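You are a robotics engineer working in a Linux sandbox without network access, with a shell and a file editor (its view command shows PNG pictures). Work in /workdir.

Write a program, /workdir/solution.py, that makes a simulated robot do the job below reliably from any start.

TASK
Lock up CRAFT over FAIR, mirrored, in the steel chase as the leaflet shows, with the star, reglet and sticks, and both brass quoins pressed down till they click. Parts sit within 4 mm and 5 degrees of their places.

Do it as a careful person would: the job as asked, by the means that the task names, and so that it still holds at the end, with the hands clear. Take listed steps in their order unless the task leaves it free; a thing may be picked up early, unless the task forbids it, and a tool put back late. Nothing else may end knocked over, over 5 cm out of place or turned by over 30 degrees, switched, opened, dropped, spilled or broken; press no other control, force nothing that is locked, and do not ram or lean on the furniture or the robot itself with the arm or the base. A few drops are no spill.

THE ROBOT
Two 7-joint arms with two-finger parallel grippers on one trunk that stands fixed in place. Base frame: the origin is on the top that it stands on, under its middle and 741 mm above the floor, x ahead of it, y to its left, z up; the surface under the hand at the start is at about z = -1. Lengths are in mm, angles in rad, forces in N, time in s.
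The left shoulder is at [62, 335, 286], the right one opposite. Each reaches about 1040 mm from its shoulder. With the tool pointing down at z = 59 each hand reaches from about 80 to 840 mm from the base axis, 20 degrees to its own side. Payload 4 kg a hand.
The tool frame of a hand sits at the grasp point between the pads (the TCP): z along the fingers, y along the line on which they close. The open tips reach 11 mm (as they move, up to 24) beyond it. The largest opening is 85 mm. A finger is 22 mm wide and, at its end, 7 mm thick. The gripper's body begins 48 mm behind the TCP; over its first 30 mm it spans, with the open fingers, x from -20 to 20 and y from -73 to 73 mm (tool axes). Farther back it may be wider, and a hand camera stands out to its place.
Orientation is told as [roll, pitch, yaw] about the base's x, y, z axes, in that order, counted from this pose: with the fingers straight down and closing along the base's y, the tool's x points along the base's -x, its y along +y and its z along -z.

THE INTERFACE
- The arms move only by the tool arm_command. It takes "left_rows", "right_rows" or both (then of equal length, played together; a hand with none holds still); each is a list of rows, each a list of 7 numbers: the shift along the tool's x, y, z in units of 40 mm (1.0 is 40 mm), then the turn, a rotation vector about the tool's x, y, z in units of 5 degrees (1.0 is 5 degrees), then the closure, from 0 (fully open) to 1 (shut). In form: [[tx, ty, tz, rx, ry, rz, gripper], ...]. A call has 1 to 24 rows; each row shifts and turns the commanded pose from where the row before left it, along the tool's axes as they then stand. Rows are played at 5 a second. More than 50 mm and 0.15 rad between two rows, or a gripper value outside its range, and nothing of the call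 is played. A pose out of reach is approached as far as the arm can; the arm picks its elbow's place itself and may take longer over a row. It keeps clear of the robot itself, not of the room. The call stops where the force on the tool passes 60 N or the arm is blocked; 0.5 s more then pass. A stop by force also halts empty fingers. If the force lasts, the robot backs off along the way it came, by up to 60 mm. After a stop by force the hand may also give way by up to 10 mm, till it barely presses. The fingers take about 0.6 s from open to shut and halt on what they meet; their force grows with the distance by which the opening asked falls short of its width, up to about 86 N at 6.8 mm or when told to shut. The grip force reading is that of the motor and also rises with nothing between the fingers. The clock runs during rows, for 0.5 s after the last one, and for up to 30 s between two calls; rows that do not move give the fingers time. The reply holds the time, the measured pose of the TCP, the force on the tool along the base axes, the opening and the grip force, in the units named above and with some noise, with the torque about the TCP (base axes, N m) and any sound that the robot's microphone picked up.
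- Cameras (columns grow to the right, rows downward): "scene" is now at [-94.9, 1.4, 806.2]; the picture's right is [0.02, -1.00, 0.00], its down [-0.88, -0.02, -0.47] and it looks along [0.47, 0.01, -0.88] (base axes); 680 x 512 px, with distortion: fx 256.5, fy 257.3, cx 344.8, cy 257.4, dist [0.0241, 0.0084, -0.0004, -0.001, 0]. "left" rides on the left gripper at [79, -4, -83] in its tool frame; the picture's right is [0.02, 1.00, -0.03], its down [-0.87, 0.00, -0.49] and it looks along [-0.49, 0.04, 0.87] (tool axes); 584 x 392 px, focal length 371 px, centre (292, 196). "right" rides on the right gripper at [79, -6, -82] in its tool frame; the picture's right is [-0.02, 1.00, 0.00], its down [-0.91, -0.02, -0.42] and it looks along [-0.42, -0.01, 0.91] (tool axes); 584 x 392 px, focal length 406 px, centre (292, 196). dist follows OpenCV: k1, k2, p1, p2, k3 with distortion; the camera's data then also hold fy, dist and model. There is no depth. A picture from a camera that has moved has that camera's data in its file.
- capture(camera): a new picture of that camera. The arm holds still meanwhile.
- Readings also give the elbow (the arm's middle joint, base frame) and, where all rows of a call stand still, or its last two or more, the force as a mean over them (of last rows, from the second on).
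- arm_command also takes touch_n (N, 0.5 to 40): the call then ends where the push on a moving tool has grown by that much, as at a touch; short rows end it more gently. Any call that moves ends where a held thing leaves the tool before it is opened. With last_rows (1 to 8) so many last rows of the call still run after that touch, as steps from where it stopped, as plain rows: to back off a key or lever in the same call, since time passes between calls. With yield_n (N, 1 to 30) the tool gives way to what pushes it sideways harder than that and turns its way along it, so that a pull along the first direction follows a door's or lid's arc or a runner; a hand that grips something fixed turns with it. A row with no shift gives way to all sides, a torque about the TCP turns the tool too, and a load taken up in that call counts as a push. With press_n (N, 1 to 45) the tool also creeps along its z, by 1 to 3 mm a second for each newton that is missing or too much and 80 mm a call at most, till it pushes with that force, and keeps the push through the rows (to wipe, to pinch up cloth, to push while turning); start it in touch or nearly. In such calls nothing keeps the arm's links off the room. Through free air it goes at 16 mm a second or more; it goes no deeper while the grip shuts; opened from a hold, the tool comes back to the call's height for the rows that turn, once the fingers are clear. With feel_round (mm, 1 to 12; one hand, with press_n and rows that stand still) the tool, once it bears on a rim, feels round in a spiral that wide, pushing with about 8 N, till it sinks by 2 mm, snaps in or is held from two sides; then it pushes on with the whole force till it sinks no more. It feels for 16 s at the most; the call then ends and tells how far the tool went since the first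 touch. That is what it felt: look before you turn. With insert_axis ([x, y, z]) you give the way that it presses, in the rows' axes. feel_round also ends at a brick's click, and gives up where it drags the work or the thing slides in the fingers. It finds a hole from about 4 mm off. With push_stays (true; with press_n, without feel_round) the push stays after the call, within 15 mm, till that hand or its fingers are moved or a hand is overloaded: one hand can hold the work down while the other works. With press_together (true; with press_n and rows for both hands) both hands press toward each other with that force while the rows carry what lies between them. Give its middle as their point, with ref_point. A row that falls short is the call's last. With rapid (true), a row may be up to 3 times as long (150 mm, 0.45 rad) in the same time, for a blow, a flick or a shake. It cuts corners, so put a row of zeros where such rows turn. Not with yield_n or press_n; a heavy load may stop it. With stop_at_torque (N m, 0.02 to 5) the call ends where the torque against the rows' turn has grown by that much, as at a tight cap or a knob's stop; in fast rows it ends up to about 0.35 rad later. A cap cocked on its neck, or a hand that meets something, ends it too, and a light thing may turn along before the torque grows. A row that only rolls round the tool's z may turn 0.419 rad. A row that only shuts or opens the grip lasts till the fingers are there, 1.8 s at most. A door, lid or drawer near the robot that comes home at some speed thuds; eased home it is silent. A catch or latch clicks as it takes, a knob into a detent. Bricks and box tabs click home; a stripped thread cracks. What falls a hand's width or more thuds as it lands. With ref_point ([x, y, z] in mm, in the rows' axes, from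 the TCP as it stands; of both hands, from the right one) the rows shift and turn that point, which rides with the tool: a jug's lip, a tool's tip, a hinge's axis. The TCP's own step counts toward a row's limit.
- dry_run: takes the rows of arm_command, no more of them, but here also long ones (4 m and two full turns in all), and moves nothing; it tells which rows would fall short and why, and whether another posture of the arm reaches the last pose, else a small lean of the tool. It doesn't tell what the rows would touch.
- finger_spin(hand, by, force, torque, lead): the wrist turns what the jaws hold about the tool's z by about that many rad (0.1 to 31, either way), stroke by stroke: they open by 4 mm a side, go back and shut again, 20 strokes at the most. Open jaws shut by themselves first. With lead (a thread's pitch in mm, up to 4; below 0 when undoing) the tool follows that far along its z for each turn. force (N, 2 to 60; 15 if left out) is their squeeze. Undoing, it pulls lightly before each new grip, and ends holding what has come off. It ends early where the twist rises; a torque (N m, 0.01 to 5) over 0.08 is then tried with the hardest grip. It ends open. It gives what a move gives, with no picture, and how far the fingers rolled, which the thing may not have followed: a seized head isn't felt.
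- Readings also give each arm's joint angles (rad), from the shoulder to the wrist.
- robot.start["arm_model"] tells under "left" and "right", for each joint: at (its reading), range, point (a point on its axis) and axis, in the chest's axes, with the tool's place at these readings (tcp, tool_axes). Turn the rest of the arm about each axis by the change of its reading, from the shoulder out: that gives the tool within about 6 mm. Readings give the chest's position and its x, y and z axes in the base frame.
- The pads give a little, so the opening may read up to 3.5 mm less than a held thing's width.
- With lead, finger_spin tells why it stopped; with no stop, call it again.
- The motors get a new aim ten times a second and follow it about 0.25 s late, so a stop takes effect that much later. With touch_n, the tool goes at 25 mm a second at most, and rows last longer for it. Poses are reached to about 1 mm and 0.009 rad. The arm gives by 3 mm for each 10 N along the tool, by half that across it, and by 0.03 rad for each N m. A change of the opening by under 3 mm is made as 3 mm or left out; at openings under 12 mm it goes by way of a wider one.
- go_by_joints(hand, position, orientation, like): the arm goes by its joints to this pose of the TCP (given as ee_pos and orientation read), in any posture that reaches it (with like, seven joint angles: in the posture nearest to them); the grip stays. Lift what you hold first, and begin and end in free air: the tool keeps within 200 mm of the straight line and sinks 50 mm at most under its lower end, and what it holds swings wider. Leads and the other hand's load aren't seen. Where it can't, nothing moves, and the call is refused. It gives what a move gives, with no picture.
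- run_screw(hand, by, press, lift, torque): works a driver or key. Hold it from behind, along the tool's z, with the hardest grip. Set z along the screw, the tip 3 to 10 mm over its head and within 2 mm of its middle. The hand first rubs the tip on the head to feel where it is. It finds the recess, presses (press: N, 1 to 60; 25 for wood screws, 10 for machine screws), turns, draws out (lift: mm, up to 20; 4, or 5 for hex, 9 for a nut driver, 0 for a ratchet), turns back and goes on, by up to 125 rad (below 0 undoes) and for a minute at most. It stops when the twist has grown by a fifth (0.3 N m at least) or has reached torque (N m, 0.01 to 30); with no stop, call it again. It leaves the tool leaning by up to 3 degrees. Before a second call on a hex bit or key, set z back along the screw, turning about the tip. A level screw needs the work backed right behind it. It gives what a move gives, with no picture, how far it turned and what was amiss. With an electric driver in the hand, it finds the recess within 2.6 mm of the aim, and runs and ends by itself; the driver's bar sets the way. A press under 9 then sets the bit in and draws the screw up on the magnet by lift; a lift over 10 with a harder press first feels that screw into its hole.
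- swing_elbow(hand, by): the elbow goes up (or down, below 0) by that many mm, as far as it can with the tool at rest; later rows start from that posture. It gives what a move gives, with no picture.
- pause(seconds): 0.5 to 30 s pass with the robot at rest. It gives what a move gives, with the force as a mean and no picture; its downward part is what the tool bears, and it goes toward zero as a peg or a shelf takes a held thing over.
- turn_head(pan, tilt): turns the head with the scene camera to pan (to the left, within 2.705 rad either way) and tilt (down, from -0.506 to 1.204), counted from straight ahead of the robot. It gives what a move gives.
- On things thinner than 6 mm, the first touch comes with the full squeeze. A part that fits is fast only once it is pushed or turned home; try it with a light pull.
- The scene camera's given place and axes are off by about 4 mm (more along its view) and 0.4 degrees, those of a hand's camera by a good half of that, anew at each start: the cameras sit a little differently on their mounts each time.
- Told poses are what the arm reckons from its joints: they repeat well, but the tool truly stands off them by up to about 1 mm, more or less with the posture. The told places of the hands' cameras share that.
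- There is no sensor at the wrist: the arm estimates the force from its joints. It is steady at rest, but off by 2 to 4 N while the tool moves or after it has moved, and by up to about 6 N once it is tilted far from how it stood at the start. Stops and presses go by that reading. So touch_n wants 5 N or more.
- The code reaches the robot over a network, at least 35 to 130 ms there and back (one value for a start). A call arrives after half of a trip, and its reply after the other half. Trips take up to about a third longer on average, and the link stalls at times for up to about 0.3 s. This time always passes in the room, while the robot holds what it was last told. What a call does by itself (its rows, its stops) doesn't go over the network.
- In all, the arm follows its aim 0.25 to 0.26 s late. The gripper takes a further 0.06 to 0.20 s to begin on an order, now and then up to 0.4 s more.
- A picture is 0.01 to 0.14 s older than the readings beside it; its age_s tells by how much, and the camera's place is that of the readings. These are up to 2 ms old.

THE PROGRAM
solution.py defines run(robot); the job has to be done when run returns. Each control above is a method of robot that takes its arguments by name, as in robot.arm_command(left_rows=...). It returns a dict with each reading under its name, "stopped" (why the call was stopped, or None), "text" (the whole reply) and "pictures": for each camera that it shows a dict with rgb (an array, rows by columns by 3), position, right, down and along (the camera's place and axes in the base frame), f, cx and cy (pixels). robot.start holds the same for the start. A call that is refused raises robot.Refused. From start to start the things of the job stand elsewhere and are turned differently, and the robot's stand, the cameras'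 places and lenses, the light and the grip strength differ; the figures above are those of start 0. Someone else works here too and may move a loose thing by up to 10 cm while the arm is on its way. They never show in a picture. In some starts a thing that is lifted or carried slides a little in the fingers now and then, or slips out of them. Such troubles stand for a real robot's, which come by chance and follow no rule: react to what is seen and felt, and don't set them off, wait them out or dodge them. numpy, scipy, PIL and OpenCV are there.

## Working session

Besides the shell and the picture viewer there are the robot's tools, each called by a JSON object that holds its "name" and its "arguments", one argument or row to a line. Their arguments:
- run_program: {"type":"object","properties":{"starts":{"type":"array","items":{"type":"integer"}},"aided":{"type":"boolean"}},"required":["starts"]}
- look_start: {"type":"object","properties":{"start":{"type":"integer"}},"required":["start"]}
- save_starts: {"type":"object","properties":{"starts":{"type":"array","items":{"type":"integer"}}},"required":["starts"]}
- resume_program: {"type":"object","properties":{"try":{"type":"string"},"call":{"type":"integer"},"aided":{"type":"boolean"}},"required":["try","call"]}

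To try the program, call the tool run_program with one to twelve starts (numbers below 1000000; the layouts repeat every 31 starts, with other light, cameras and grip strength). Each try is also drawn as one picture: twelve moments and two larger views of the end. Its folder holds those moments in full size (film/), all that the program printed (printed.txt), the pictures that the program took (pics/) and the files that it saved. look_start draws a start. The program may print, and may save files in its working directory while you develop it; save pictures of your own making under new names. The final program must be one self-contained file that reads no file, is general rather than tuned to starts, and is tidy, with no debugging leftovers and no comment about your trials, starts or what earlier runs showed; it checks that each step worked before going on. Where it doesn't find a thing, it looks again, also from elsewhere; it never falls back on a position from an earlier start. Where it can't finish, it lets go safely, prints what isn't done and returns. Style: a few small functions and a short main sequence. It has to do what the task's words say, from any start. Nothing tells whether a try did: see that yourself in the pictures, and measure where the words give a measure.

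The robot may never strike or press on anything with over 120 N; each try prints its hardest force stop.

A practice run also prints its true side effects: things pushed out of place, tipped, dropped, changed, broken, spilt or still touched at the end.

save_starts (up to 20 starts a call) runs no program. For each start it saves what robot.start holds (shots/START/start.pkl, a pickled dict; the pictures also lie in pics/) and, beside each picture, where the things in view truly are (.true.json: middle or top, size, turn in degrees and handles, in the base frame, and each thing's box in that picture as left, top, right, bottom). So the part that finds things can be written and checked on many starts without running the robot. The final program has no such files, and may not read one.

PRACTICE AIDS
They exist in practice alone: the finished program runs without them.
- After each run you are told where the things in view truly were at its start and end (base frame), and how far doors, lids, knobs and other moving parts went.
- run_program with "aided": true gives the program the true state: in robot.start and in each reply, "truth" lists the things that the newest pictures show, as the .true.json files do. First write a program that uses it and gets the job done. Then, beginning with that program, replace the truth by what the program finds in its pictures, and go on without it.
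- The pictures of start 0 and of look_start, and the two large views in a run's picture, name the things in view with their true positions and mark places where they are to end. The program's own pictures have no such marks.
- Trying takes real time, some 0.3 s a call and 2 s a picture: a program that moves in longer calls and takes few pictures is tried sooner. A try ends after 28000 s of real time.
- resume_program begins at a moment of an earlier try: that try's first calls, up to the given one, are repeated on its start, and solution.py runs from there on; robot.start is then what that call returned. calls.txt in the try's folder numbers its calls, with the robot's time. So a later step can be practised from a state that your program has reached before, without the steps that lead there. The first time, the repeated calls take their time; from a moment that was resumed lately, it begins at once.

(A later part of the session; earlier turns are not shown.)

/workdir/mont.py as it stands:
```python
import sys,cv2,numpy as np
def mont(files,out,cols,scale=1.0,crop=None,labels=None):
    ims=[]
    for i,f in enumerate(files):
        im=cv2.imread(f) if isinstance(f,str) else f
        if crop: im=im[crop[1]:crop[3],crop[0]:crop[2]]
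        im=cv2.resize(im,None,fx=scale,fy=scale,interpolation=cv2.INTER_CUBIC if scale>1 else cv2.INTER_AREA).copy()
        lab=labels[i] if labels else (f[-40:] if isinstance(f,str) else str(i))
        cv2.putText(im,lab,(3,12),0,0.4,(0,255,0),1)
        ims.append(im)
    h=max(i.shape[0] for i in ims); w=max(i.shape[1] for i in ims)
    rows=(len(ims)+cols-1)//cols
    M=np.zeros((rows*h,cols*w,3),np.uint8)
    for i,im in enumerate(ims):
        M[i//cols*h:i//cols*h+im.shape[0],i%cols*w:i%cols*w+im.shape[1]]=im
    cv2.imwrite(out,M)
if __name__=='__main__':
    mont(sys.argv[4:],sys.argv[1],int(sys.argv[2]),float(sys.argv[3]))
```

{"name": "run_program", "arguments": {
  "starts": [10,4]
}}

```text
start 10: the program ran to its end; ended at 122 s after 74 calls; force stops 0; side effects: none; picture: runs/007_start10/film.png
truly, at the start (base frame, mm): letter c type block middle [254.0, 260.0, 6.0], turned -66.0 degrees; letter r type block middle [246.0, -330.0, 6.0], turned -141.0 degrees; letter a type block middle [363.0, 198.0, 6.0], turned 95.0 degrees; letter f type block middle [145.0, 7.0, 6.0], turned -113.0 degrees; letter t type block middle [348.0, -168.0, 6.0], turned -175.0 degrees; letter f type block middle [272.0, -175.0, 6.0], turned 120.0 degrees; letter a type block middle [202.0, -78.0, 6.0], turned -43.0 degrees; letter i type block middle [207.0, 38.0, 6.0], turned -65.0 degrees; letter r type block middle [457.0, 12.0, 6.0], turned -101.0 degrees; star type block middle [320.0, -268.0, 6.0], turned 27.0 degrees; thin red reglet middle [486.0, -101.0, 2.0], turned 108.0 degrees; short spacing stick middle [336.0, -394.0, 2.0], turned -141.0 degrees; long spacing stick middle [331.0, 438.0, 2.0], turned 168.0 degrees;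 short quoin middle [335.0, 335.0, 2.0], turned -15.0 degrees; long quoin middle [321.0, 502.0, 2.0], turned -158.0 degrees; letter o type block middle [405.0, 340.0, 6.0], turned -79.0 degrees
truly, at the end (base frame, mm): letter c type block middle [254.0, 260.0, 6.0], turned -66.0 degrees; letter r type block middle [246.0, -330.0, 6.0], turned -141.0 degrees; letter a type block middle [363.0, 198.0, 6.0], turned 95.0 degrees; letter f type block middle [145.0, 7.0, 6.0], turned -113.0 degrees; letter t type block middle [348.0, -168.0, 6.0], turned -175.0 degrees; letter f type block middle [272.0, -175.0, 6.0], turned 120.0 degrees; letter a type block middle [202.0, -78.0, 6.0], turned -43.0 degrees; letter i type block middle [207.0, 38.0, 6.0], turned -65.0 degrees; letter r type block middle [457.0, 12.0, 6.0], turned -101.0 degrees; star type block middle [320.0, -268.0, 6.0], turned 27.0 degrees; thin red reglet middle [486.0, -101.0, 2.0], turned 108.0 degrees; short spacing stick middle [336.0, -394.0, 2.0], turned -141.0 degrees; long spacing stick middle [331.0, 438.0, 2.0], turned 168.0 degrees; short quoin middle [335.0, 335.0, 2.0], turned -15.0 degrees; long quoin middle [321.0, 502.0, 2.0], turned -158.0 degrees; letter o type block middle [405.0, 340.0, 6.0], turned -79.0 degrees
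740033009
shift [0.         0.         4.95793145] [-0.4  1.   3.3]
look left [330.  30.   0.] [327.  46. 177.   0.   0.   0.] 47.0 [-0.   0.1 -0.1] [ 0.1  0.6 -1.1  1.9  0.7  1.1  1.7]
look left [330.  30.   0.] [314.  28. 177.  80.   0.   0.] 130.0 [ 0.3 -0.  -0.1] [ 0.3  0.5 -0.7  1.9  0.4  1.   0.5]
look left [330.  30.   0.] [334.  13. 177. 180.   0.   0.] 229.0 [ 0.2  0.3 -0. ] [ 0.7  0.4 -0.3  1.8  0.1  0.9 -1. ]
look left [330.  30.   0.] [347.  31. 177. 260.   0.   0.] 306.0 [-0.4 -0.3 -0.1] [ 0.8  0.4  0.1  1.8 -0.   0.9 -2.2]
chase [323.5   35.5    0.   272.75   0.98] 0.6127819112156511 fit [ 3.89094e+02  1.17733e+02  2.68486e+02  9.72000e-01  2.28500e+00
  3.46800e+00  4.07000e-01 -4.50000e-02  1.42000e-01  1.70000e-01] 0.8365758754863813
shift [0.         0.         5.35793145] [-0.6 -1.1  3.2]
look right [330.  30.   0.] [342.  28. 170. 100.   0.   0.] 48.0 [-0.7  0.7  0.1] [ 1.   0.5  0.1  1.7 -0.1  1.  -2.2]
look right [330.  30.   0.] [297.  29. 168. 200.   0.  12.] 138.0 [-0.5  0.  -0.1] [ 0.9  0.4 -0.2  1.9  0.4  0.7 -1. ]
look right [330.  30.   0.] [319.  31. 170. 280.   0.   0.] 226.0 [-0.1  0.4 -0.2] [ 0.5  0.6 -0.7  1.7  0.4  1.   0.4]
look right [330.  30.   0.] [327.  18. 170. 360.   0.   0.] 307.0 [-0.2  0.1  0.2] [ 0.3  0.7 -1.   1.7  0.7  1.1  1.6]
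chase [321.    39.5    0.   273.5    0.97] 0.6353571341152632 fit [ 3.89391e+02  1.18449e+02  2.68304e+02  9.77000e-01 -3.21000e-01
  1.13200e+00  1.35000e-01 -3.70000e-02 -1.84000e-01  7.90000e-02] 0.8827838827838828
look right [430.  34.   0.] [404.  28. 297. 240.   0.  12.] 196.0 [-0.6  0.9  0.2] [ 0.4  0.4 -0.6  1.5  0.2  1.1  0.1]
look right [131.  21.   0.] [108.   6. 297. 260.   0.  12.] 178.0 [-0.1 -0.2 -0.8] [ 0.6 -0.  -0.8  2.  -0.   1.   0. ]
look right [ 144. -279.    0.] [ 165. -235.  294.  220.    0.    0.] 178.0 [-0.5 -0.4 -0.3] [ 0.2 -0.4 -0.3  2.2 -0.1  1.3  0.2]
look right [ 443. -266.    0.] [ 420. -254.  297.  200.    0.   12.] 190.0 [ 0.3 -0.8 -0.2] [ 0.   0.  -0.1  1.9 -0.   1.   0.2]
look right [ 351. -450.    0.] [ 341. -425.  297.  160.    0.   12.] 178.0 [-1.1  0.5  0. ] [-0.2 -0.2  0.1  2.1  0.   1.  -0.1]
look left [417. 334.   0.] [397. 308. 304. 180.   0.  12.] 185.0 [-0.6  0.1 -1. ] [ 0.1 -0.1 -0.   2.   0.   1.  -0.1]
look left [118. 320.   0.] [181. 261. 293. 300.   0.  24.] 344.0 [ 0.6 -0.1 -1. ] [-0.2 -0.1 -0.9  2.1  0.1  1.5 -2.8]
look left [310. 509.   0.] [310. 476. 304. 220.   0.  12.] 192.0 [ 0.4  0.9 -0.5] [-0.3 -0.2  0.2  2.1  0.1  1.  -0.3]

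start 4: the program ran to its end; ended at 124 s after 71 calls; force stops 0; side effects: none; picture: runs/007_start4/film.png
truly, at the start (base frame, mm): letter c type block middle [701.0, -9.0, 5.0], turned -49.0 degrees; letter r type block middle [982.0, -43.0, 5.0], turned 88.0 degrees; letter a type block middle [84.0, -167.0, 5.0], turned 116.0 degrees; letter f type block middle [717.0, -257.0, 5.0], turned -141.0 degrees; letter t type block middle [159.0, -154.0, 5.0], turned -136.0 degrees; letter f type block middle [304.0, 139.0, 5.0], turned 176.0 degrees; letter a type block middle [198.0, 217.0, 5.0], turned 3.0 degrees; letter i type block middle [709.0, 41.0, 5.0], turned 103.0 degrees; letter r type block middle [364.0, 136.0, 5.0], turned 139.0 degrees; star type block middle [219.0, -15.0, 5.0], turned 73.0 degrees; thin red reglet middle [792.0, -236.0, 2.0], turned 86.0 degrees; short spacing stick middle [149.0, 72.0, 2.0], turned 35.0 degrees; long spacing stick middle [519.0, -184.0, 2.0], turned 3.0 degrees; short quoin middle [892.0, -69.0, 2.0], turned -81.0 degrees; long quoin middle [779.0, 98.0, 2.0], turned 29.0 degrees; poster leaflet middle [456.0, -334.0, 125.0], turned 172.0 degrees
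truly, at the end (base frame, mm): letter c type block middle [701.0, -9.0, 5.0], turned -49.0 degrees; letter r type block middle [982.0, -43.0, 5.0], turned 88.0 degrees; letter a type block middle [84.0, -167.0, 5.0], turned 116.0 degrees; letter f type block middle [717.0, -257.0, 5.0], turned -141.0 degrees; letter t type block middle [159.0, -154.0, 5.0], turned -136.0 degrees; letter f type block middle [304.0, 139.0, 5.0], turned 176.0 degrees; letter a type block middle [198.0, 217.0, 5.0], turned 3.0 degrees; letter i type block middle [709.0, 41.0, 5.0], turned 103.0 degrees; letter r type block middle [364.0, 136.0, 5.0], turned 139.0 degrees; star type block middle [219.0, -15.0, 5.0], turned 73.0 degrees; thin red reglet middle [792.0, -236.0, 2.0], turned 86.0 degrees; short spacing stick middle [149.0, 72.0, 2.0], turned 35.0 degrees; long spacing stick middle [519.0, -184.0, 2.0], turned 3.0 degrees; short quoin middle [892.0, -69.0, 2.0], turned -81.0 degrees; long quoin middle [779.0, 98.0, 2.0], turned 29.0 degrees; letter o type block middle [720.0, -118.0, 6.0], turned 152.0 degrees
7 -242.0145883    -4.          171.625         0.915     ] 0.7091888980597674
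shift [0.         0.         5.99793145] [-1.5 -0.4  1.4]
look left [505. -50.   0.] [524. -22. 170.  20.   0.  12.] 52.0 [-1.8  0.4 -0.1] [ 0.2  1.  -1.   1.   0.6  1.5  1.8]
look left [505. -50.   0.] [481. -27. 170. 100.   0.  12.] 136.0 [-0.5 -0.5  0.1] [ 0.2  0.7 -0.7  1.5  0.4  0.9  0.4]
look left [505. -50.   0.] [478. -69. 170. 180.   0.  12.] 229.0 [-0.3 -0.3 -0.4] [ 0.8  0.7 -0.1  1.4  0.3  1.  -1. ]
look left [505. -50.   0.] [519. -80. 170. 260.   0.  12.] 307.0 [ 0.4 -0.1 -0.3] [ 0.9  1.   0.2  0.8 -0.   1.5 -2.1]
chase [510.   -51.5    0.   174.25   0.97] 0.787647177314989 fit [ 5.83389e+02 -1.14831e+02  1.74171e+02  1.00000e+00  1.87300e+00
  1.30600e+00  2.79000e-01  1.60000e-02 -1.28000e-01  2.14000e-01] 0.9447004608294931
shift [0.         0.         6.19793145] [ 0.2 -1.5 -0.4]
look right [505. -50.   0.] [496. -60. 174.  80.   0.   0.] 48.0 [-0.2  0.1  0.8] [ 0.6  0.6  0.   1.5 -0.   1.1 -2.3]
look right [505. -50.   0.] [444. -57. 164. 180.   0.  24.] 133.0 [-0.9 -0.3 -0.4] [ 0.7  0.4 -0.2  2.   0.7  0.6 -1.4]
look right [505. -50.   0.] [ 481. -106.  164.  240.    0.   24.] 222.0 [ 0.5 -0.7 -0.1] [-0.4  0.7 -1.1  2.   0.8  0.6 -0. ]
look right [505. -50.   0.] [497. -40. 174. 340.   0.   0.] 306.0 [-0.1 -0.1 -0.5] [-0.   1.  -1.3  1.4  1.   1.5  1.5]
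chase [508.   -50.5    0.   174.     0.99] 0.6677620157918676 fit [ 5.84279e+02 -1.15903e+02  1.74066e+02  1.01600e+00  1.12900e+00
  7.86000e-01  3.30000e-02  4.20000e-02 -8.50000e-02 -1.68000e-01] 0.9204545454545454
look right [ 494. -149.    0.] [ 489. -163.  302.  200.    0.   12.] 178.0 [-0.5 -0.9  0.1] [-0.4  0.4 -1.1  1.6  0.5  1.1 -0.4]
look right [528. 149.   0.] [480.  94. 294. 220.   0.  24.] 173.0 [-0.1  0.1 -0.3] [ 0.3  0.6 -1.   1.4  0.8  1.  -0.6]
look right [230. 183.   0.] [203. 115. 294. 240.   0.  24.] 163.0 [ 0.  -0.7 -0.2] [ 0.4  0.3 -1.2  1.8  0.7  0.9 -0.8]
look right [ 196. -115.    0.] [ 201. -128.  302.  240.    0.   12.] 187.0 [ 0.1 -0.1  0. ] [-0.8  0.5 -2.3  2.1  0.5  1.2 -0.6]
no view [28.08550928  4.33754261  0.        ]
look right [ 792. -183.    0.] [ 728. -218.  294.  200.    0.   24.] 193.0 [ 0.4  0.5 -1. ] [-0.3  0.9 -1.1  1.1  0.9  1.2 -0.3]
look left [826. 115.   0.] [749. 114. 290. 160.   0.  24.] 177.0 [ 0.8 -0.1  0.8] [ 0.3  0.7 -0.1  0.9  0.   1.1  0. ]
look left [ 982. -104.    0.] [812. -71. 245. 160.   0.  45.] 191.0 [0.6 0.1 0.3] [ 0.6  0.9  0.1  0.9  0.1  0.5 -0.3]
```

```bash
cd /workdir; cat > src/z_log.py <<'E'


import builtins as _b
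np.set_printoptions(suppress=True, precision=2, linewidth=200)
def print(*a):
    with open('log.txt','a') as f: _b.print(*a,file=f)
E
cat src/{a_head,b_picture,c_edges,e_hand,f_plan,g_tmp,z_log}.py > solution.py; head -8 runs/007_start10/printed.txt | cut -c1-200; python3 mont.py tmp/m.png 4 .85 $(ls runs/007_start10/pics/*.png | tail -16)
```

```text
[-2.265 -0.55  -1.306  1.463 -0.545  1.801 -2.276]
-1.0 [-0.681  0.065 -0.016  1.496 -0.002  1.58   0.002] None [3.301e+02 5.398e+02 3.994e+02 2.181e+02 2.000e-01 1.000e-01]
[-1.141  0.222 -1.241  1.463  0.209  1.606  3.058]
1.0 [-0.738  0.068 -0.084  1.492  0.01   1.581 -0.003] None [ 3.298e+02 -5.404e+02  3.993e+02  1.422e+02  3.000e-01  0.000e+00]
[330.5       29.5       -4.        92.5        0.994375] 0.5988551919699866 [557.17251428  27.17910692  -4.         268.5625       0.886875  ] 0.6338899740033009
shift [0.         0.         4.95793145] [-0.4  1.   3.3]
look left [330.  30.   0.] [327.  46. 177.   0.   0.   0.] 47.0 [-0.   0.1 -0.1] [ 0.1  0.6 -1.1  1.9  0.7  1.1  1.7]
look left [330.  30.   0.] [314.  28. 177.  80.   0.   0.] 130.0 [ 0.3 -0.  -0.1] [ 0.3  0.5 -0.7  1.9  0.4  1.   0.5]
```

View /workdir/tmp/m.png

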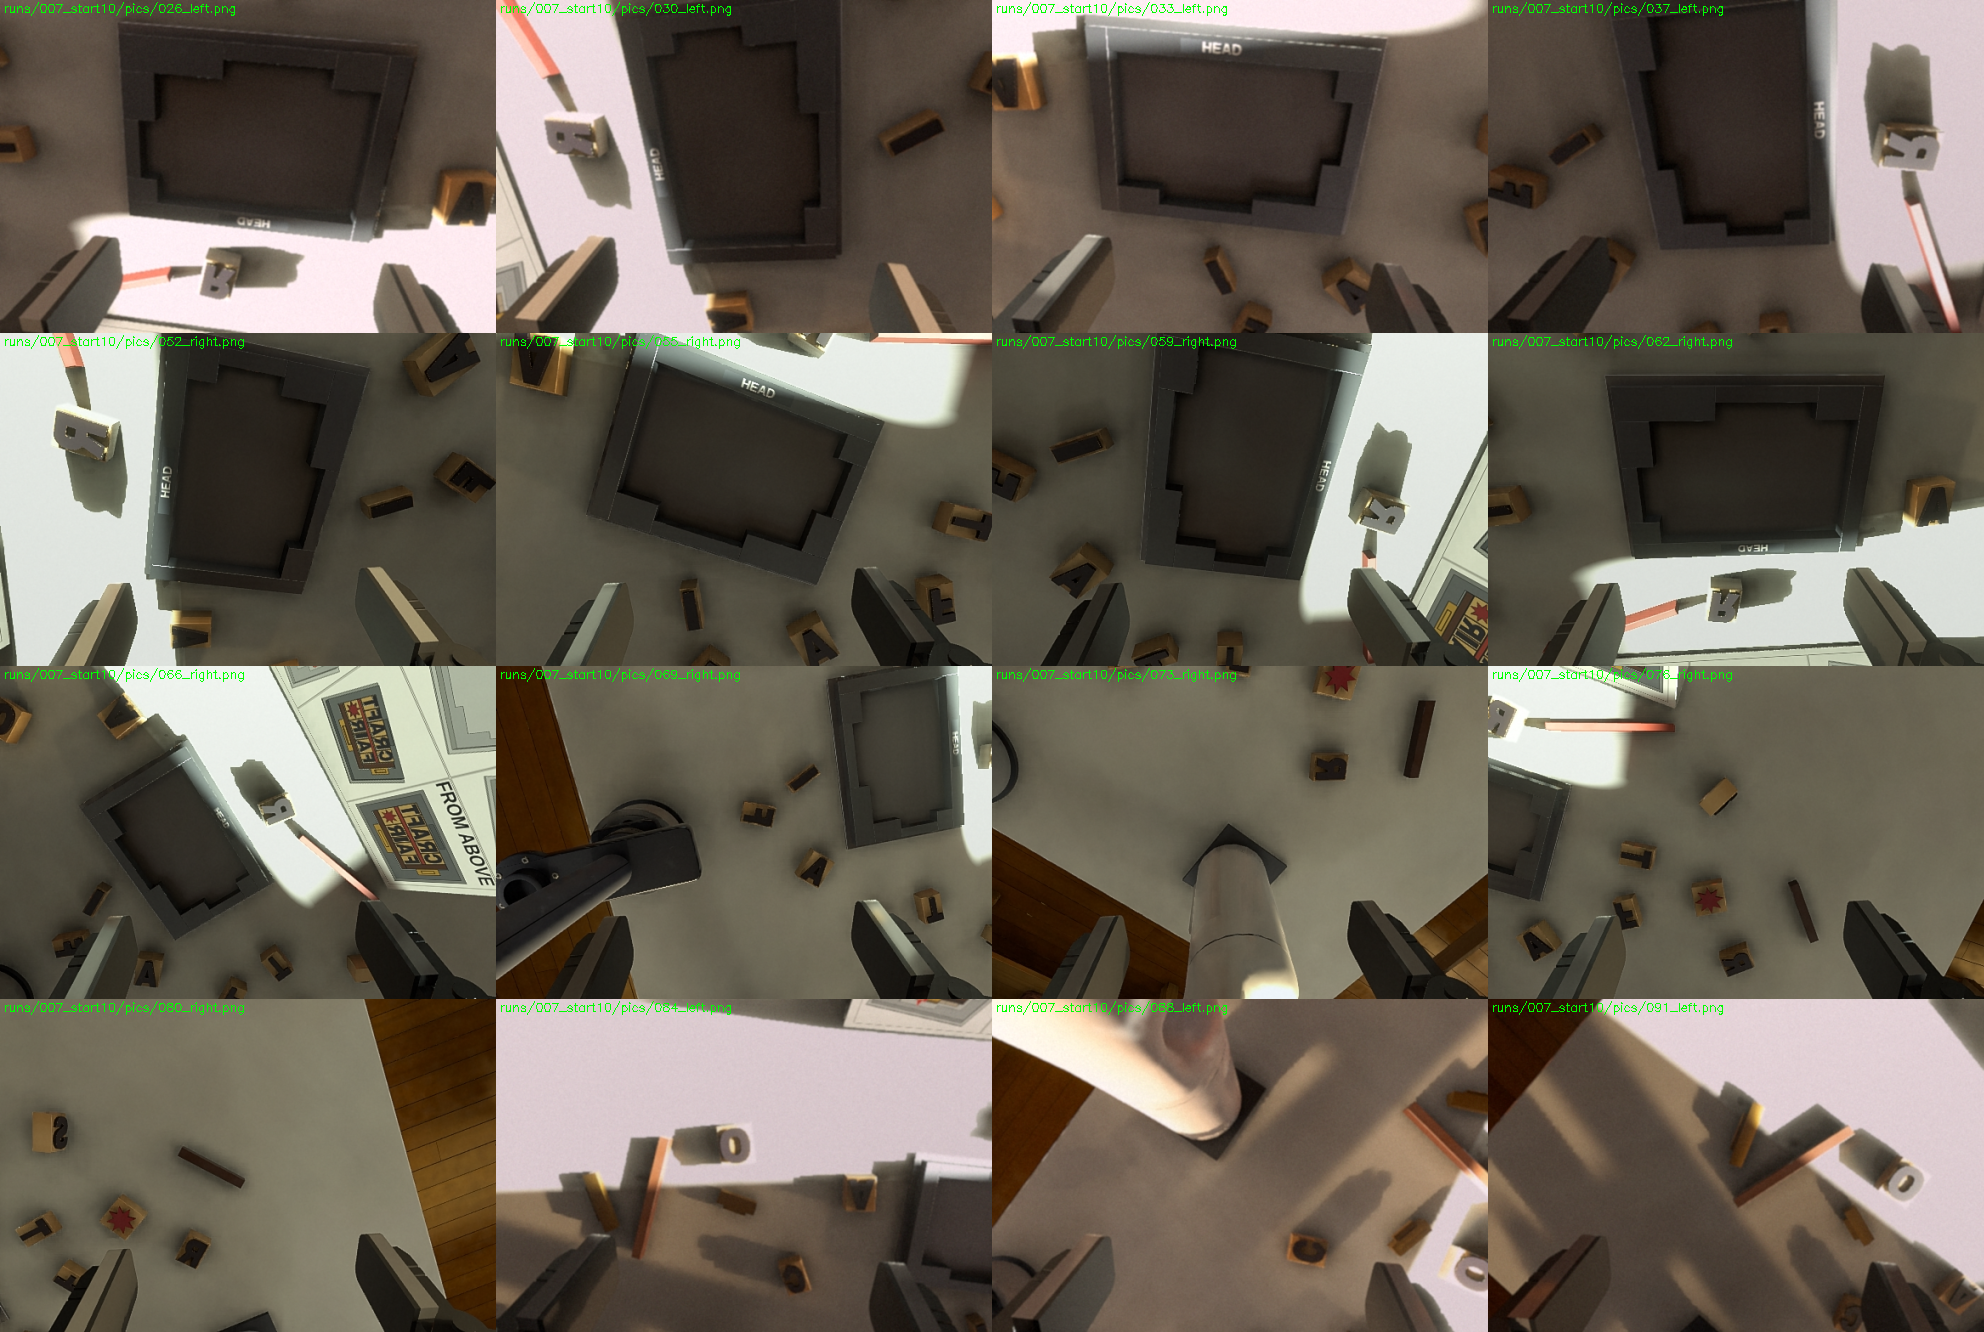

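{"name": "run_program", "arguments": {
  "starts": [28,7,16,2,5,20]
}}

```text
start 28: the program ran to its end; ended at 125 s after 75 calls; force stops 0; side effects: none; picture: runs/008_start28/film.png
truly, at the start (base frame, mm): letter c type block middle [542.0, -213.0, 7.0], turned -5.0 degrees; letter r type block middle [139.0, 271.0, 7.0], turned -170.0 degrees; letter a type block middle [407.0, 188.0, 7.0], turned -38.0 degrees; letter f type block middle [206.0, 158.0, 7.0], turned 146.0 degrees; letter t type block middle [97.0, -160.0, 7.0], turned 63.0 degrees; letter f type block middle [328.0, -112.0, 7.0], turned -86.0 degrees; letter a type block middle [245.0, -202.0, 7.0], turned 58.0 degrees; letter i type block middle [408.0, 402.0, 7.0], turned -65.0 degrees; letter r type block middle [450.0, -283.0, 7.0], turned 169.0 degrees; star type block middle [372.0, 467.0, 7.0], turned 76.0 degrees; thin red reglet middle [269.0, 338.0, 4.0], turned -8.0 degrees; short spacing stick middle [283.0, 263.0, 4.0], turned -54.0 degrees; long spacing stick middle [446.0, 14.0, 4.0], turned -79.0 degrees; short quoin middle [325.0, -380.0, 4.0], turned 174.0 degrees; long quoin middle [441.0, -363.0, 4.0], turned 21.0 degrees; letter s type block middle [413.0, -169.0, 8.0], turned -70.0 degrees
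truly, at the end (base frame, mm): letter c type block middle [542.0, -213.0, 7.0], turned -5.0 degrees; letter r type block middle [139.0, 271.0, 7.0], turned -170.0 degrees; letter a type block middle [407.0, 188.0, 7.0], turned -38.0 degrees; letter f type block middle [206.0, 158.0, 7.0], turned 146.0 degrees; letter t type block middle [97.0, -160.0, 7.0], turned 63.0 degrees; letter f type block middle [328.0, -112.0, 7.0], turned -86.0 degrees; letter a type block middle [245.0, -202.0, 7.0], turned 58.0 degrees; letter i type block middle [408.0, 402.0, 7.0], turned -65.0 degrees; letter r type block middle [450.0, -283.0, 7.0], turned 169.0 degrees; star type block middle [372.0, 467.0, 7.0], turned 76.0 degrees; thin red reglet middle [269.0, 338.0, 4.0], turned -8.0 degrees; short spacing stick middle [283.0, 263.0, 4.0], turned -54.0 degrees; long spacing stick middle [446.0, 14.0, 4.0], turned -79.0 degrees; short quoin middle [325.0, -380.0, 4.0], turned 174.0 degrees; long quoin middle [441.0, -363.0, 4.0], turned 21.0 degrees; letter s type block middle [413.0, -169.0, 8.0], turned -70.0 degrees

start 7: the program ran to its end; ended at 165 s after 81 calls; force stops 0; side effects: none; picture: runs/008_start7/film.png
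truly, at the start (base frame, mm): letter c type block middle [323.0, -269.0, 6.0], turned -46.0 degrees; letter r type block middle [241.0, -169.0, 6.0], turned -149.0 degrees; letter a type block middle [95.0, 189.0, 6.0], turned 136.0 degrees; letter f type block middle [176.0, -163.0, 6.0], turned 92.0 degrees; letter t type block middle [17.0, 163.0, 6.0], turned 45.0 degrees; letter f type block middle [128.0, -97.0, 6.0], turned 157.0 degrees; letter a type block middle [190.0, 351.0, 6.0], turned 141.0 degrees; letter i type block middle [297.0, 249.0, 6.0], turned -131.0 degrees; letter r type block middle [-36.0, 317.0, 6.0], turned -75.0 degrees; star type block middle [391.0, -109.0, 6.0], turned 48.0 degrees; thin red reglet middle [452.0, 353.0, 3.0], turned 26.0 degrees; short spacing stick middle [367.0, -301.0, 3.0], turned 73.0 degrees; long spacing stick middle [344.0, 40.0, 3.0], turned 81.0 degrees; short quoin middle [252.0, -288.0, 3.0], turned 133.0 degrees; long quoin middle [231.0, 500.0, 3.0], turned 66.0 degrees; poster leaflet middle [517.0, 62.0, 120.0], turned -87.0 degrees
truly, at the end (base frame, mm): letter c type block middle [323.0, -269.0, 6.0], turned -46.0 degrees; letter r type block middle [241.0, -169.0, 6.0], turned -149.0 degrees; letter a type block middle [95.0, 189.0, 6.0], turned 136.0 degrees; letter f type block middle [176.0, -163.0, 6.0], turned 92.0 degrees; letter t type block middle [17.0, 163.0, 6.0], turned 45.0 degrees; letter f type block middle [128.0, -97.0, 6.0], turned 157.0 degrees; letter a type block middle [190.0, 351.0, 6.0], turned 141.0 degrees; letter i type block middle [297.0, 249.0, 6.0], turned -131.0 degrees; letter r type block middle [-36.0, 317.0, 6.0], turned -75.0 degrees; star type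 block middle [391.0, -109.0, 6.0], turned 48.0 degrees; thin red reglet middle [452.0, 353.0, 3.0], turned 26.0 degrees; short spacing stick middle [367.0, -301.0, 3.0], turned 73.0 degrees; long spacing stick middle [344.0, 40.0, 3.0], turned 81.0 degrees; short quoin middle [252.0, -288.0, 3.0], turned 133.0 degrees; long quoin middle [231.0, 500.0, 3.0], turned 66.0 degrees; letter o type block middle [247.0, 312.0, 7.0], turned -108.0 degrees

start 16: the program ran to its end; ended at 146 s after 78 calls; force stops 0; side effects: none; picture: runs/008_start16/film.png
truly, at the start (base frame, mm): letter c type block middle [57.0, 248.0, 4.0], turned -91.0 degrees; letter r type block middle [357.0, -216.0, 4.0], turned 85.0 degrees; letter a type block middle [114.0, -58.0, 4.0], turned 96.0 degrees; letter t type block middle [232.0, -263.0, 4.0], turned 55.0 degrees; letter f type block middle [291.0, -397.0, 4.0], turned -147.0 degrees; letter a type block middle [196.0, 134.0, 4.0], turned -3.0 degrees; letter i type block middle [456.0, -274.0, 4.0], turned 7.0 degrees; letter r type block middle [433.0, 312.0, 4.0], turned -134.0 degrees; star type block middle [139.0, 26.0, 4.0], turned -12.0 degrees; thin red reglet middle [282.0, 305.0, 0.0], turned -170.0 degrees; short spacing stick middle [355.0, -335.0, 0.0], turned -158.0 degrees; long spacing stick middle [373.0, -26.0, 0.0], turned -82.0 degrees; short quoin middle [148.0, -267.0, 0.0], turned -166.0 degrees; long quoin middle [321.0, 162.0, 0.0], turned 74.0 degrees; poster leaflet middle [526.0, 39.0, 121.0], turned -89.0 degrees; steel chase middle [268.0, -28.0, 2.0], turned -86.0 degrees
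truly, at the end (base frame, mm): letter c type block middle [57.0, 248.0, 4.0], turned -91.0 degrees; letter r type block middle [357.0, -216.0, 4.0], turned 85.0 degrees; letter a type block middle [114.0, -58.0, 4.0], turned 96.0 degrees; letter f type block middle [158.0, 413.0, 4.0], turned 133.0 degrees; letter t type block middle [232.0, -263.0, 4.0], turned 55.0 degrees; letter f type block middle [291.0, -397.0, 4.0], turned -147.0 degrees; letter a type block middle [196.0, 134.0, 4.0], turned -3.0 degrees; letter i type block middle [456.0, -274.0, 4.0], turned 7.0 degrees; letter r type block middle [433.0, 312.0, 4.0], turned -134.0 degrees; star type block middle [139.0, 26.0, 4.0], turned -12.0 degrees; thin red reglet middle [282.0, 305.0, 0.0], turned -170.0 degrees; short spacing stick middle [355.0, -335.0, 0.0], turned -158.0 degrees; long spacing stick middle [373.0, -26.0, 0.0], turned -82.0 degrees; short quoin middle [148.0, -267.0, 0.0], turned -166.0 degrees; long quoin middle [321.0, 162.0, 0.0], turned 74.0 degrees; letter o type block middle [379.0, 240.0, 4.0], turned -135.0 degrees

start 2: the program ran to its end; ended at 127 s after 74 calls; force stops 0; side effects: none; picture: runs/008_start2/film.png
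truly, at the start (base frame, mm): letter c type block middle [463.0, -8.0, 10.0], turned -123.0 degrees; letter r type block middle [476.0, -470.0, 10.0], turned -4.0 degrees; letter a type block middle [359.0, 45.0, 10.0], turned -134.0 degrees; letter f type block middle [211.0, -255.0, 10.0], turned -67.0 degrees; letter t type block middle [172.0, -448.0, 10.0], turned 162.0 degrees; letter f type block middle [524.0, -276.0, 10.0], turned 4.0 degrees; letter a type block middle [107.0, 214.0, 10.0], turned 22.0 degrees; letter i type block middle [428.0, -531.0, 10.0], turned 134.0 degrees; letter r type block middle [399.0, -413.0, 10.0], turned 135.0 degrees; star type block middle [254.0, 71.0, 10.0], turned -172.0 degrees; thin red reglet middle [425.0, 179.0, 6.0], turned -172.0 degrees; short spacing stick middle [292.0, -437.0, 6.0], turned -128.0 degrees; long spacing stick middle [475.0, -166.0, 6.0], turned -96.0 degrees; short quoin middle [147.0, -148.0, 6.0], turned 168.0 degrees; long quoin middle [375.0, 240.0, 6.0], turned 93.0 degrees; letter o type block middle [432.0, 65.0, 9.0], turned -49.0 degrees
truly, at the end (base frame, mm): letter c type block middle [463.0, -8.0, 10.0], turned -123.0 degrees; letter r type block middle [476.0, -470.0, 10.0], turned -4.0 degrees; letter a type block middle [359.0, 45.0, 10.0], turned -134.0 degrees; letter f type block middle [211.0, -255.0, 10.0], turned -67.0 degrees; letter t type block middle [172.0, -448.0, 10.0], turned 162.0 degrees; letter f type block middle [524.0, -276.0, 10.0], turned 4.0 degrees; letter a type block middle [107.0, 214.0, 10.0], turned 22.0 degrees; letter i type block middle [428.0, -531.0, 10.0], turned 134.0 degrees; letter r type block middle [399.0, -413.0, 10.0],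 turned 135.0 degrees; star type block middle [254.0, 71.0, 10.0], turned -172.0 degrees; thin red reglet middle [425.0, 179.0, 6.0], turned -172.0 degrees; short spacing stick middle [292.0, -437.0, 6.0], turned -128.0 degrees; long spacing stick middle [475.0, -166.0, 6.0], turned -96.0 degrees; short quoin middle [147.0, -148.0, 6.0], turned 168.0 degrees; long quoin middle [375.0, 240.0, 6.0], turned 93.0 degrees; letter s type block middle [468.0, -377.0, 9.0], turned -97.0 degrees

start 5: the program ran to its end; ended at 124 s after 74 calls; force stops 0; side effects: none; picture: runs/008_start5/film.png
truly, at the start (base frame, mm): letter c type block middle [158.0, -116.0, 7.0], turned -65.0 degrees; letter r type block middle [228.0, 436.0, 7.0], turned 149.0 degrees; letter a type block middle [301.0, 205.0, 7.0], turned -3.0 degrees; letter f type block middle [441.0, -114.0, 7.0], turned 64.0 degrees; letter t type block middle [167.0, -32.0, 7.0], turned -172.0 degrees; letter f type block middle [356.0, -237.0, 7.0], turned -155.0 degrees; letter a type block middle [568.0, -355.0, 7.0], turned -68.0 degrees; letter i type block middle [265.0, -131.0, 7.0], turned -169.0 degrees; letter r type block middle [473.0, -342.0, 7.0], turned -88.0 degrees; star type block middle [423.0, 431.0, 7.0], turned 69.0 degrees; thin red reglet middle [251.0, 324.0, 3.0], turned 90.0 degrees; short spacing stick middle [283.0, -296.0, 3.0], turned 111.0 degrees; long spacing stick middle [466.0, 53.0, 3.0], turned -79.0 degrees; short quoin middle [466.0, 331.0, 3.0], turned 31.0 degrees; long quoin middle [296.0, 425.0, 3.0], turned -96.0 degrees; poster leaflet middle [617.0, 55.0, 135.0], turned -85.0 degrees
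truly, at the end (base frame, mm): letter c type block middle [158.0, -116.0, 7.0], turned -65.0 degrees; letter r type block middle [228.0, 436.0, 7.0], turned 149.0 degrees; letter a type block middle [301.0, 205.0, 7.0], turned -3.0 degrees; letter f type block middle [441.0, -114.0, 7.0], turned 64.0 degrees; letter t type block middle [167.0, -32.0, 7.0], turned -172.0 degrees; letter f type block middle [356.0, -237.0, 7.0], turned -155.0 degrees; letter a type block middle [568.0, -355.0, 7.0], turned -68.0 degrees; letter i type block middle [265.0, -131.0, 7.0], turned -169.0 degrees; letter r type block middle [473.0, -342.0, 7.0], turned -88.0 degrees; star type block middle [423.0, 431.0, 7.0], turned 69.0 degrees; thin red reglet middle [251.0, 324.0, 3.0], turned 90.0 degrees; short spacing stick middle [283.0, -296.0, 3.0], turned 111.0 degrees; long spacing stick middle [466.0, 53.0, 3.0], turned -79.0 degrees; short quoin middle [466.0, 331.0, 3.0], turned 31.0 degrees; long quoin middle [296.0, 425.0, 3.0], turned -96.0 degrees; letter o type block middle [366.0, 269.0, 17.0], turned -138.0 degrees

start 20: the program ran to its end; ended at 135 s after 76 calls; force stops 0; side effects: none; picture: runs/008_start20/film.png
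truly, at the start (base frame, mm): letter c type block middle [284.0, -305.0, 3.0], turned 91.0 degrees; letter r type block middle [365.0, 241.0, 3.0], turned -78.0 degrees; letter a type block middle [439.0, 232.0, 3.0], turned 22.0 degrees; letter f type block middle [506.0, -495.0, 3.0], turned -91.0 degrees; letter t type block middle [267.0, 60.0, 3.0], turned -14.0 degrees; letter f type block middle [258.0, -377.0, 3.0], turned -19.0 degrees; letter a type block middle [173.0, 238.0, 3.0], turned -1.0 degrees; letter i type block middle [247.0, -443.0, 3.0], turned -34.0 degrees; letter r type block middle [205.0, -330.0, 3.0], turned -159.0 degrees; star type block middle [227.0, 336.0, 3.0], turned -3.0 degrees; thin red reglet middle [411.0, -202.0, -1.0], turned 93.0 degrees; short spacing stick middle [431.0, 356.0, -1.0], turned -174.0 degrees; long spacing stick middle [130.0, 91.0, -1.0], turned 75.0 degrees; short quoin middle [71.0, -231.0, -1.0], turned -86.0 degrees; long quoin middle [340.0, -482.0, -1.0], turned -65.0 degrees; letter s type block middle [390.0, -349.0, 14.0], turned -114.0 degrees
truly, at the end (base frame, mm): letter c type block middle [284.0, -305.0, 3.0], turned 91.0 degrees; letter r type block middle [365.0, 241.0, 3.0], turned -78.0 degrees; letter a type block middle [439.0, 232.0, 3.0], turned 22.0 degrees; letter f type block middle [506.0, -495.0, 3.0], turned -91.0 degrees; letter t type block middle [267.0, 60.0, 3.0], turned -14.0 degrees; letter f type block middle [258.0, -377.0, 3.0], turned -19.0 degrees; letter a type block middle [173.0, 238.0, 3.0], turned -1.0 degrees; letter i type block middle [247.0, -443.0, 3.0], turned -34.0 degrees; letter r type block middle [205.0, -330.0, 3.0], turned -159.0 degrees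; star type block middle [227.0, 336.0, 3.0], turned -3.0 degrees; thin red reglet middle [411.0, -202.0, -1.0], turned 93.0 degrees; short spacing stick middle [431.0, 356.0, -1.0], turned -174.0 degrees; long spacing stick middle [130.0, 91.0, -1.0], turned 75.0 degrees; short quoin middle [71.0, -231.0, -1.0], turned -86.0 degrees; long quoin middle [340.0, -482.0, -1.0], turned -65.0 degrees; letter s type block middle [390.0, -349.0, 14.0], turned -114.0 degrees
```

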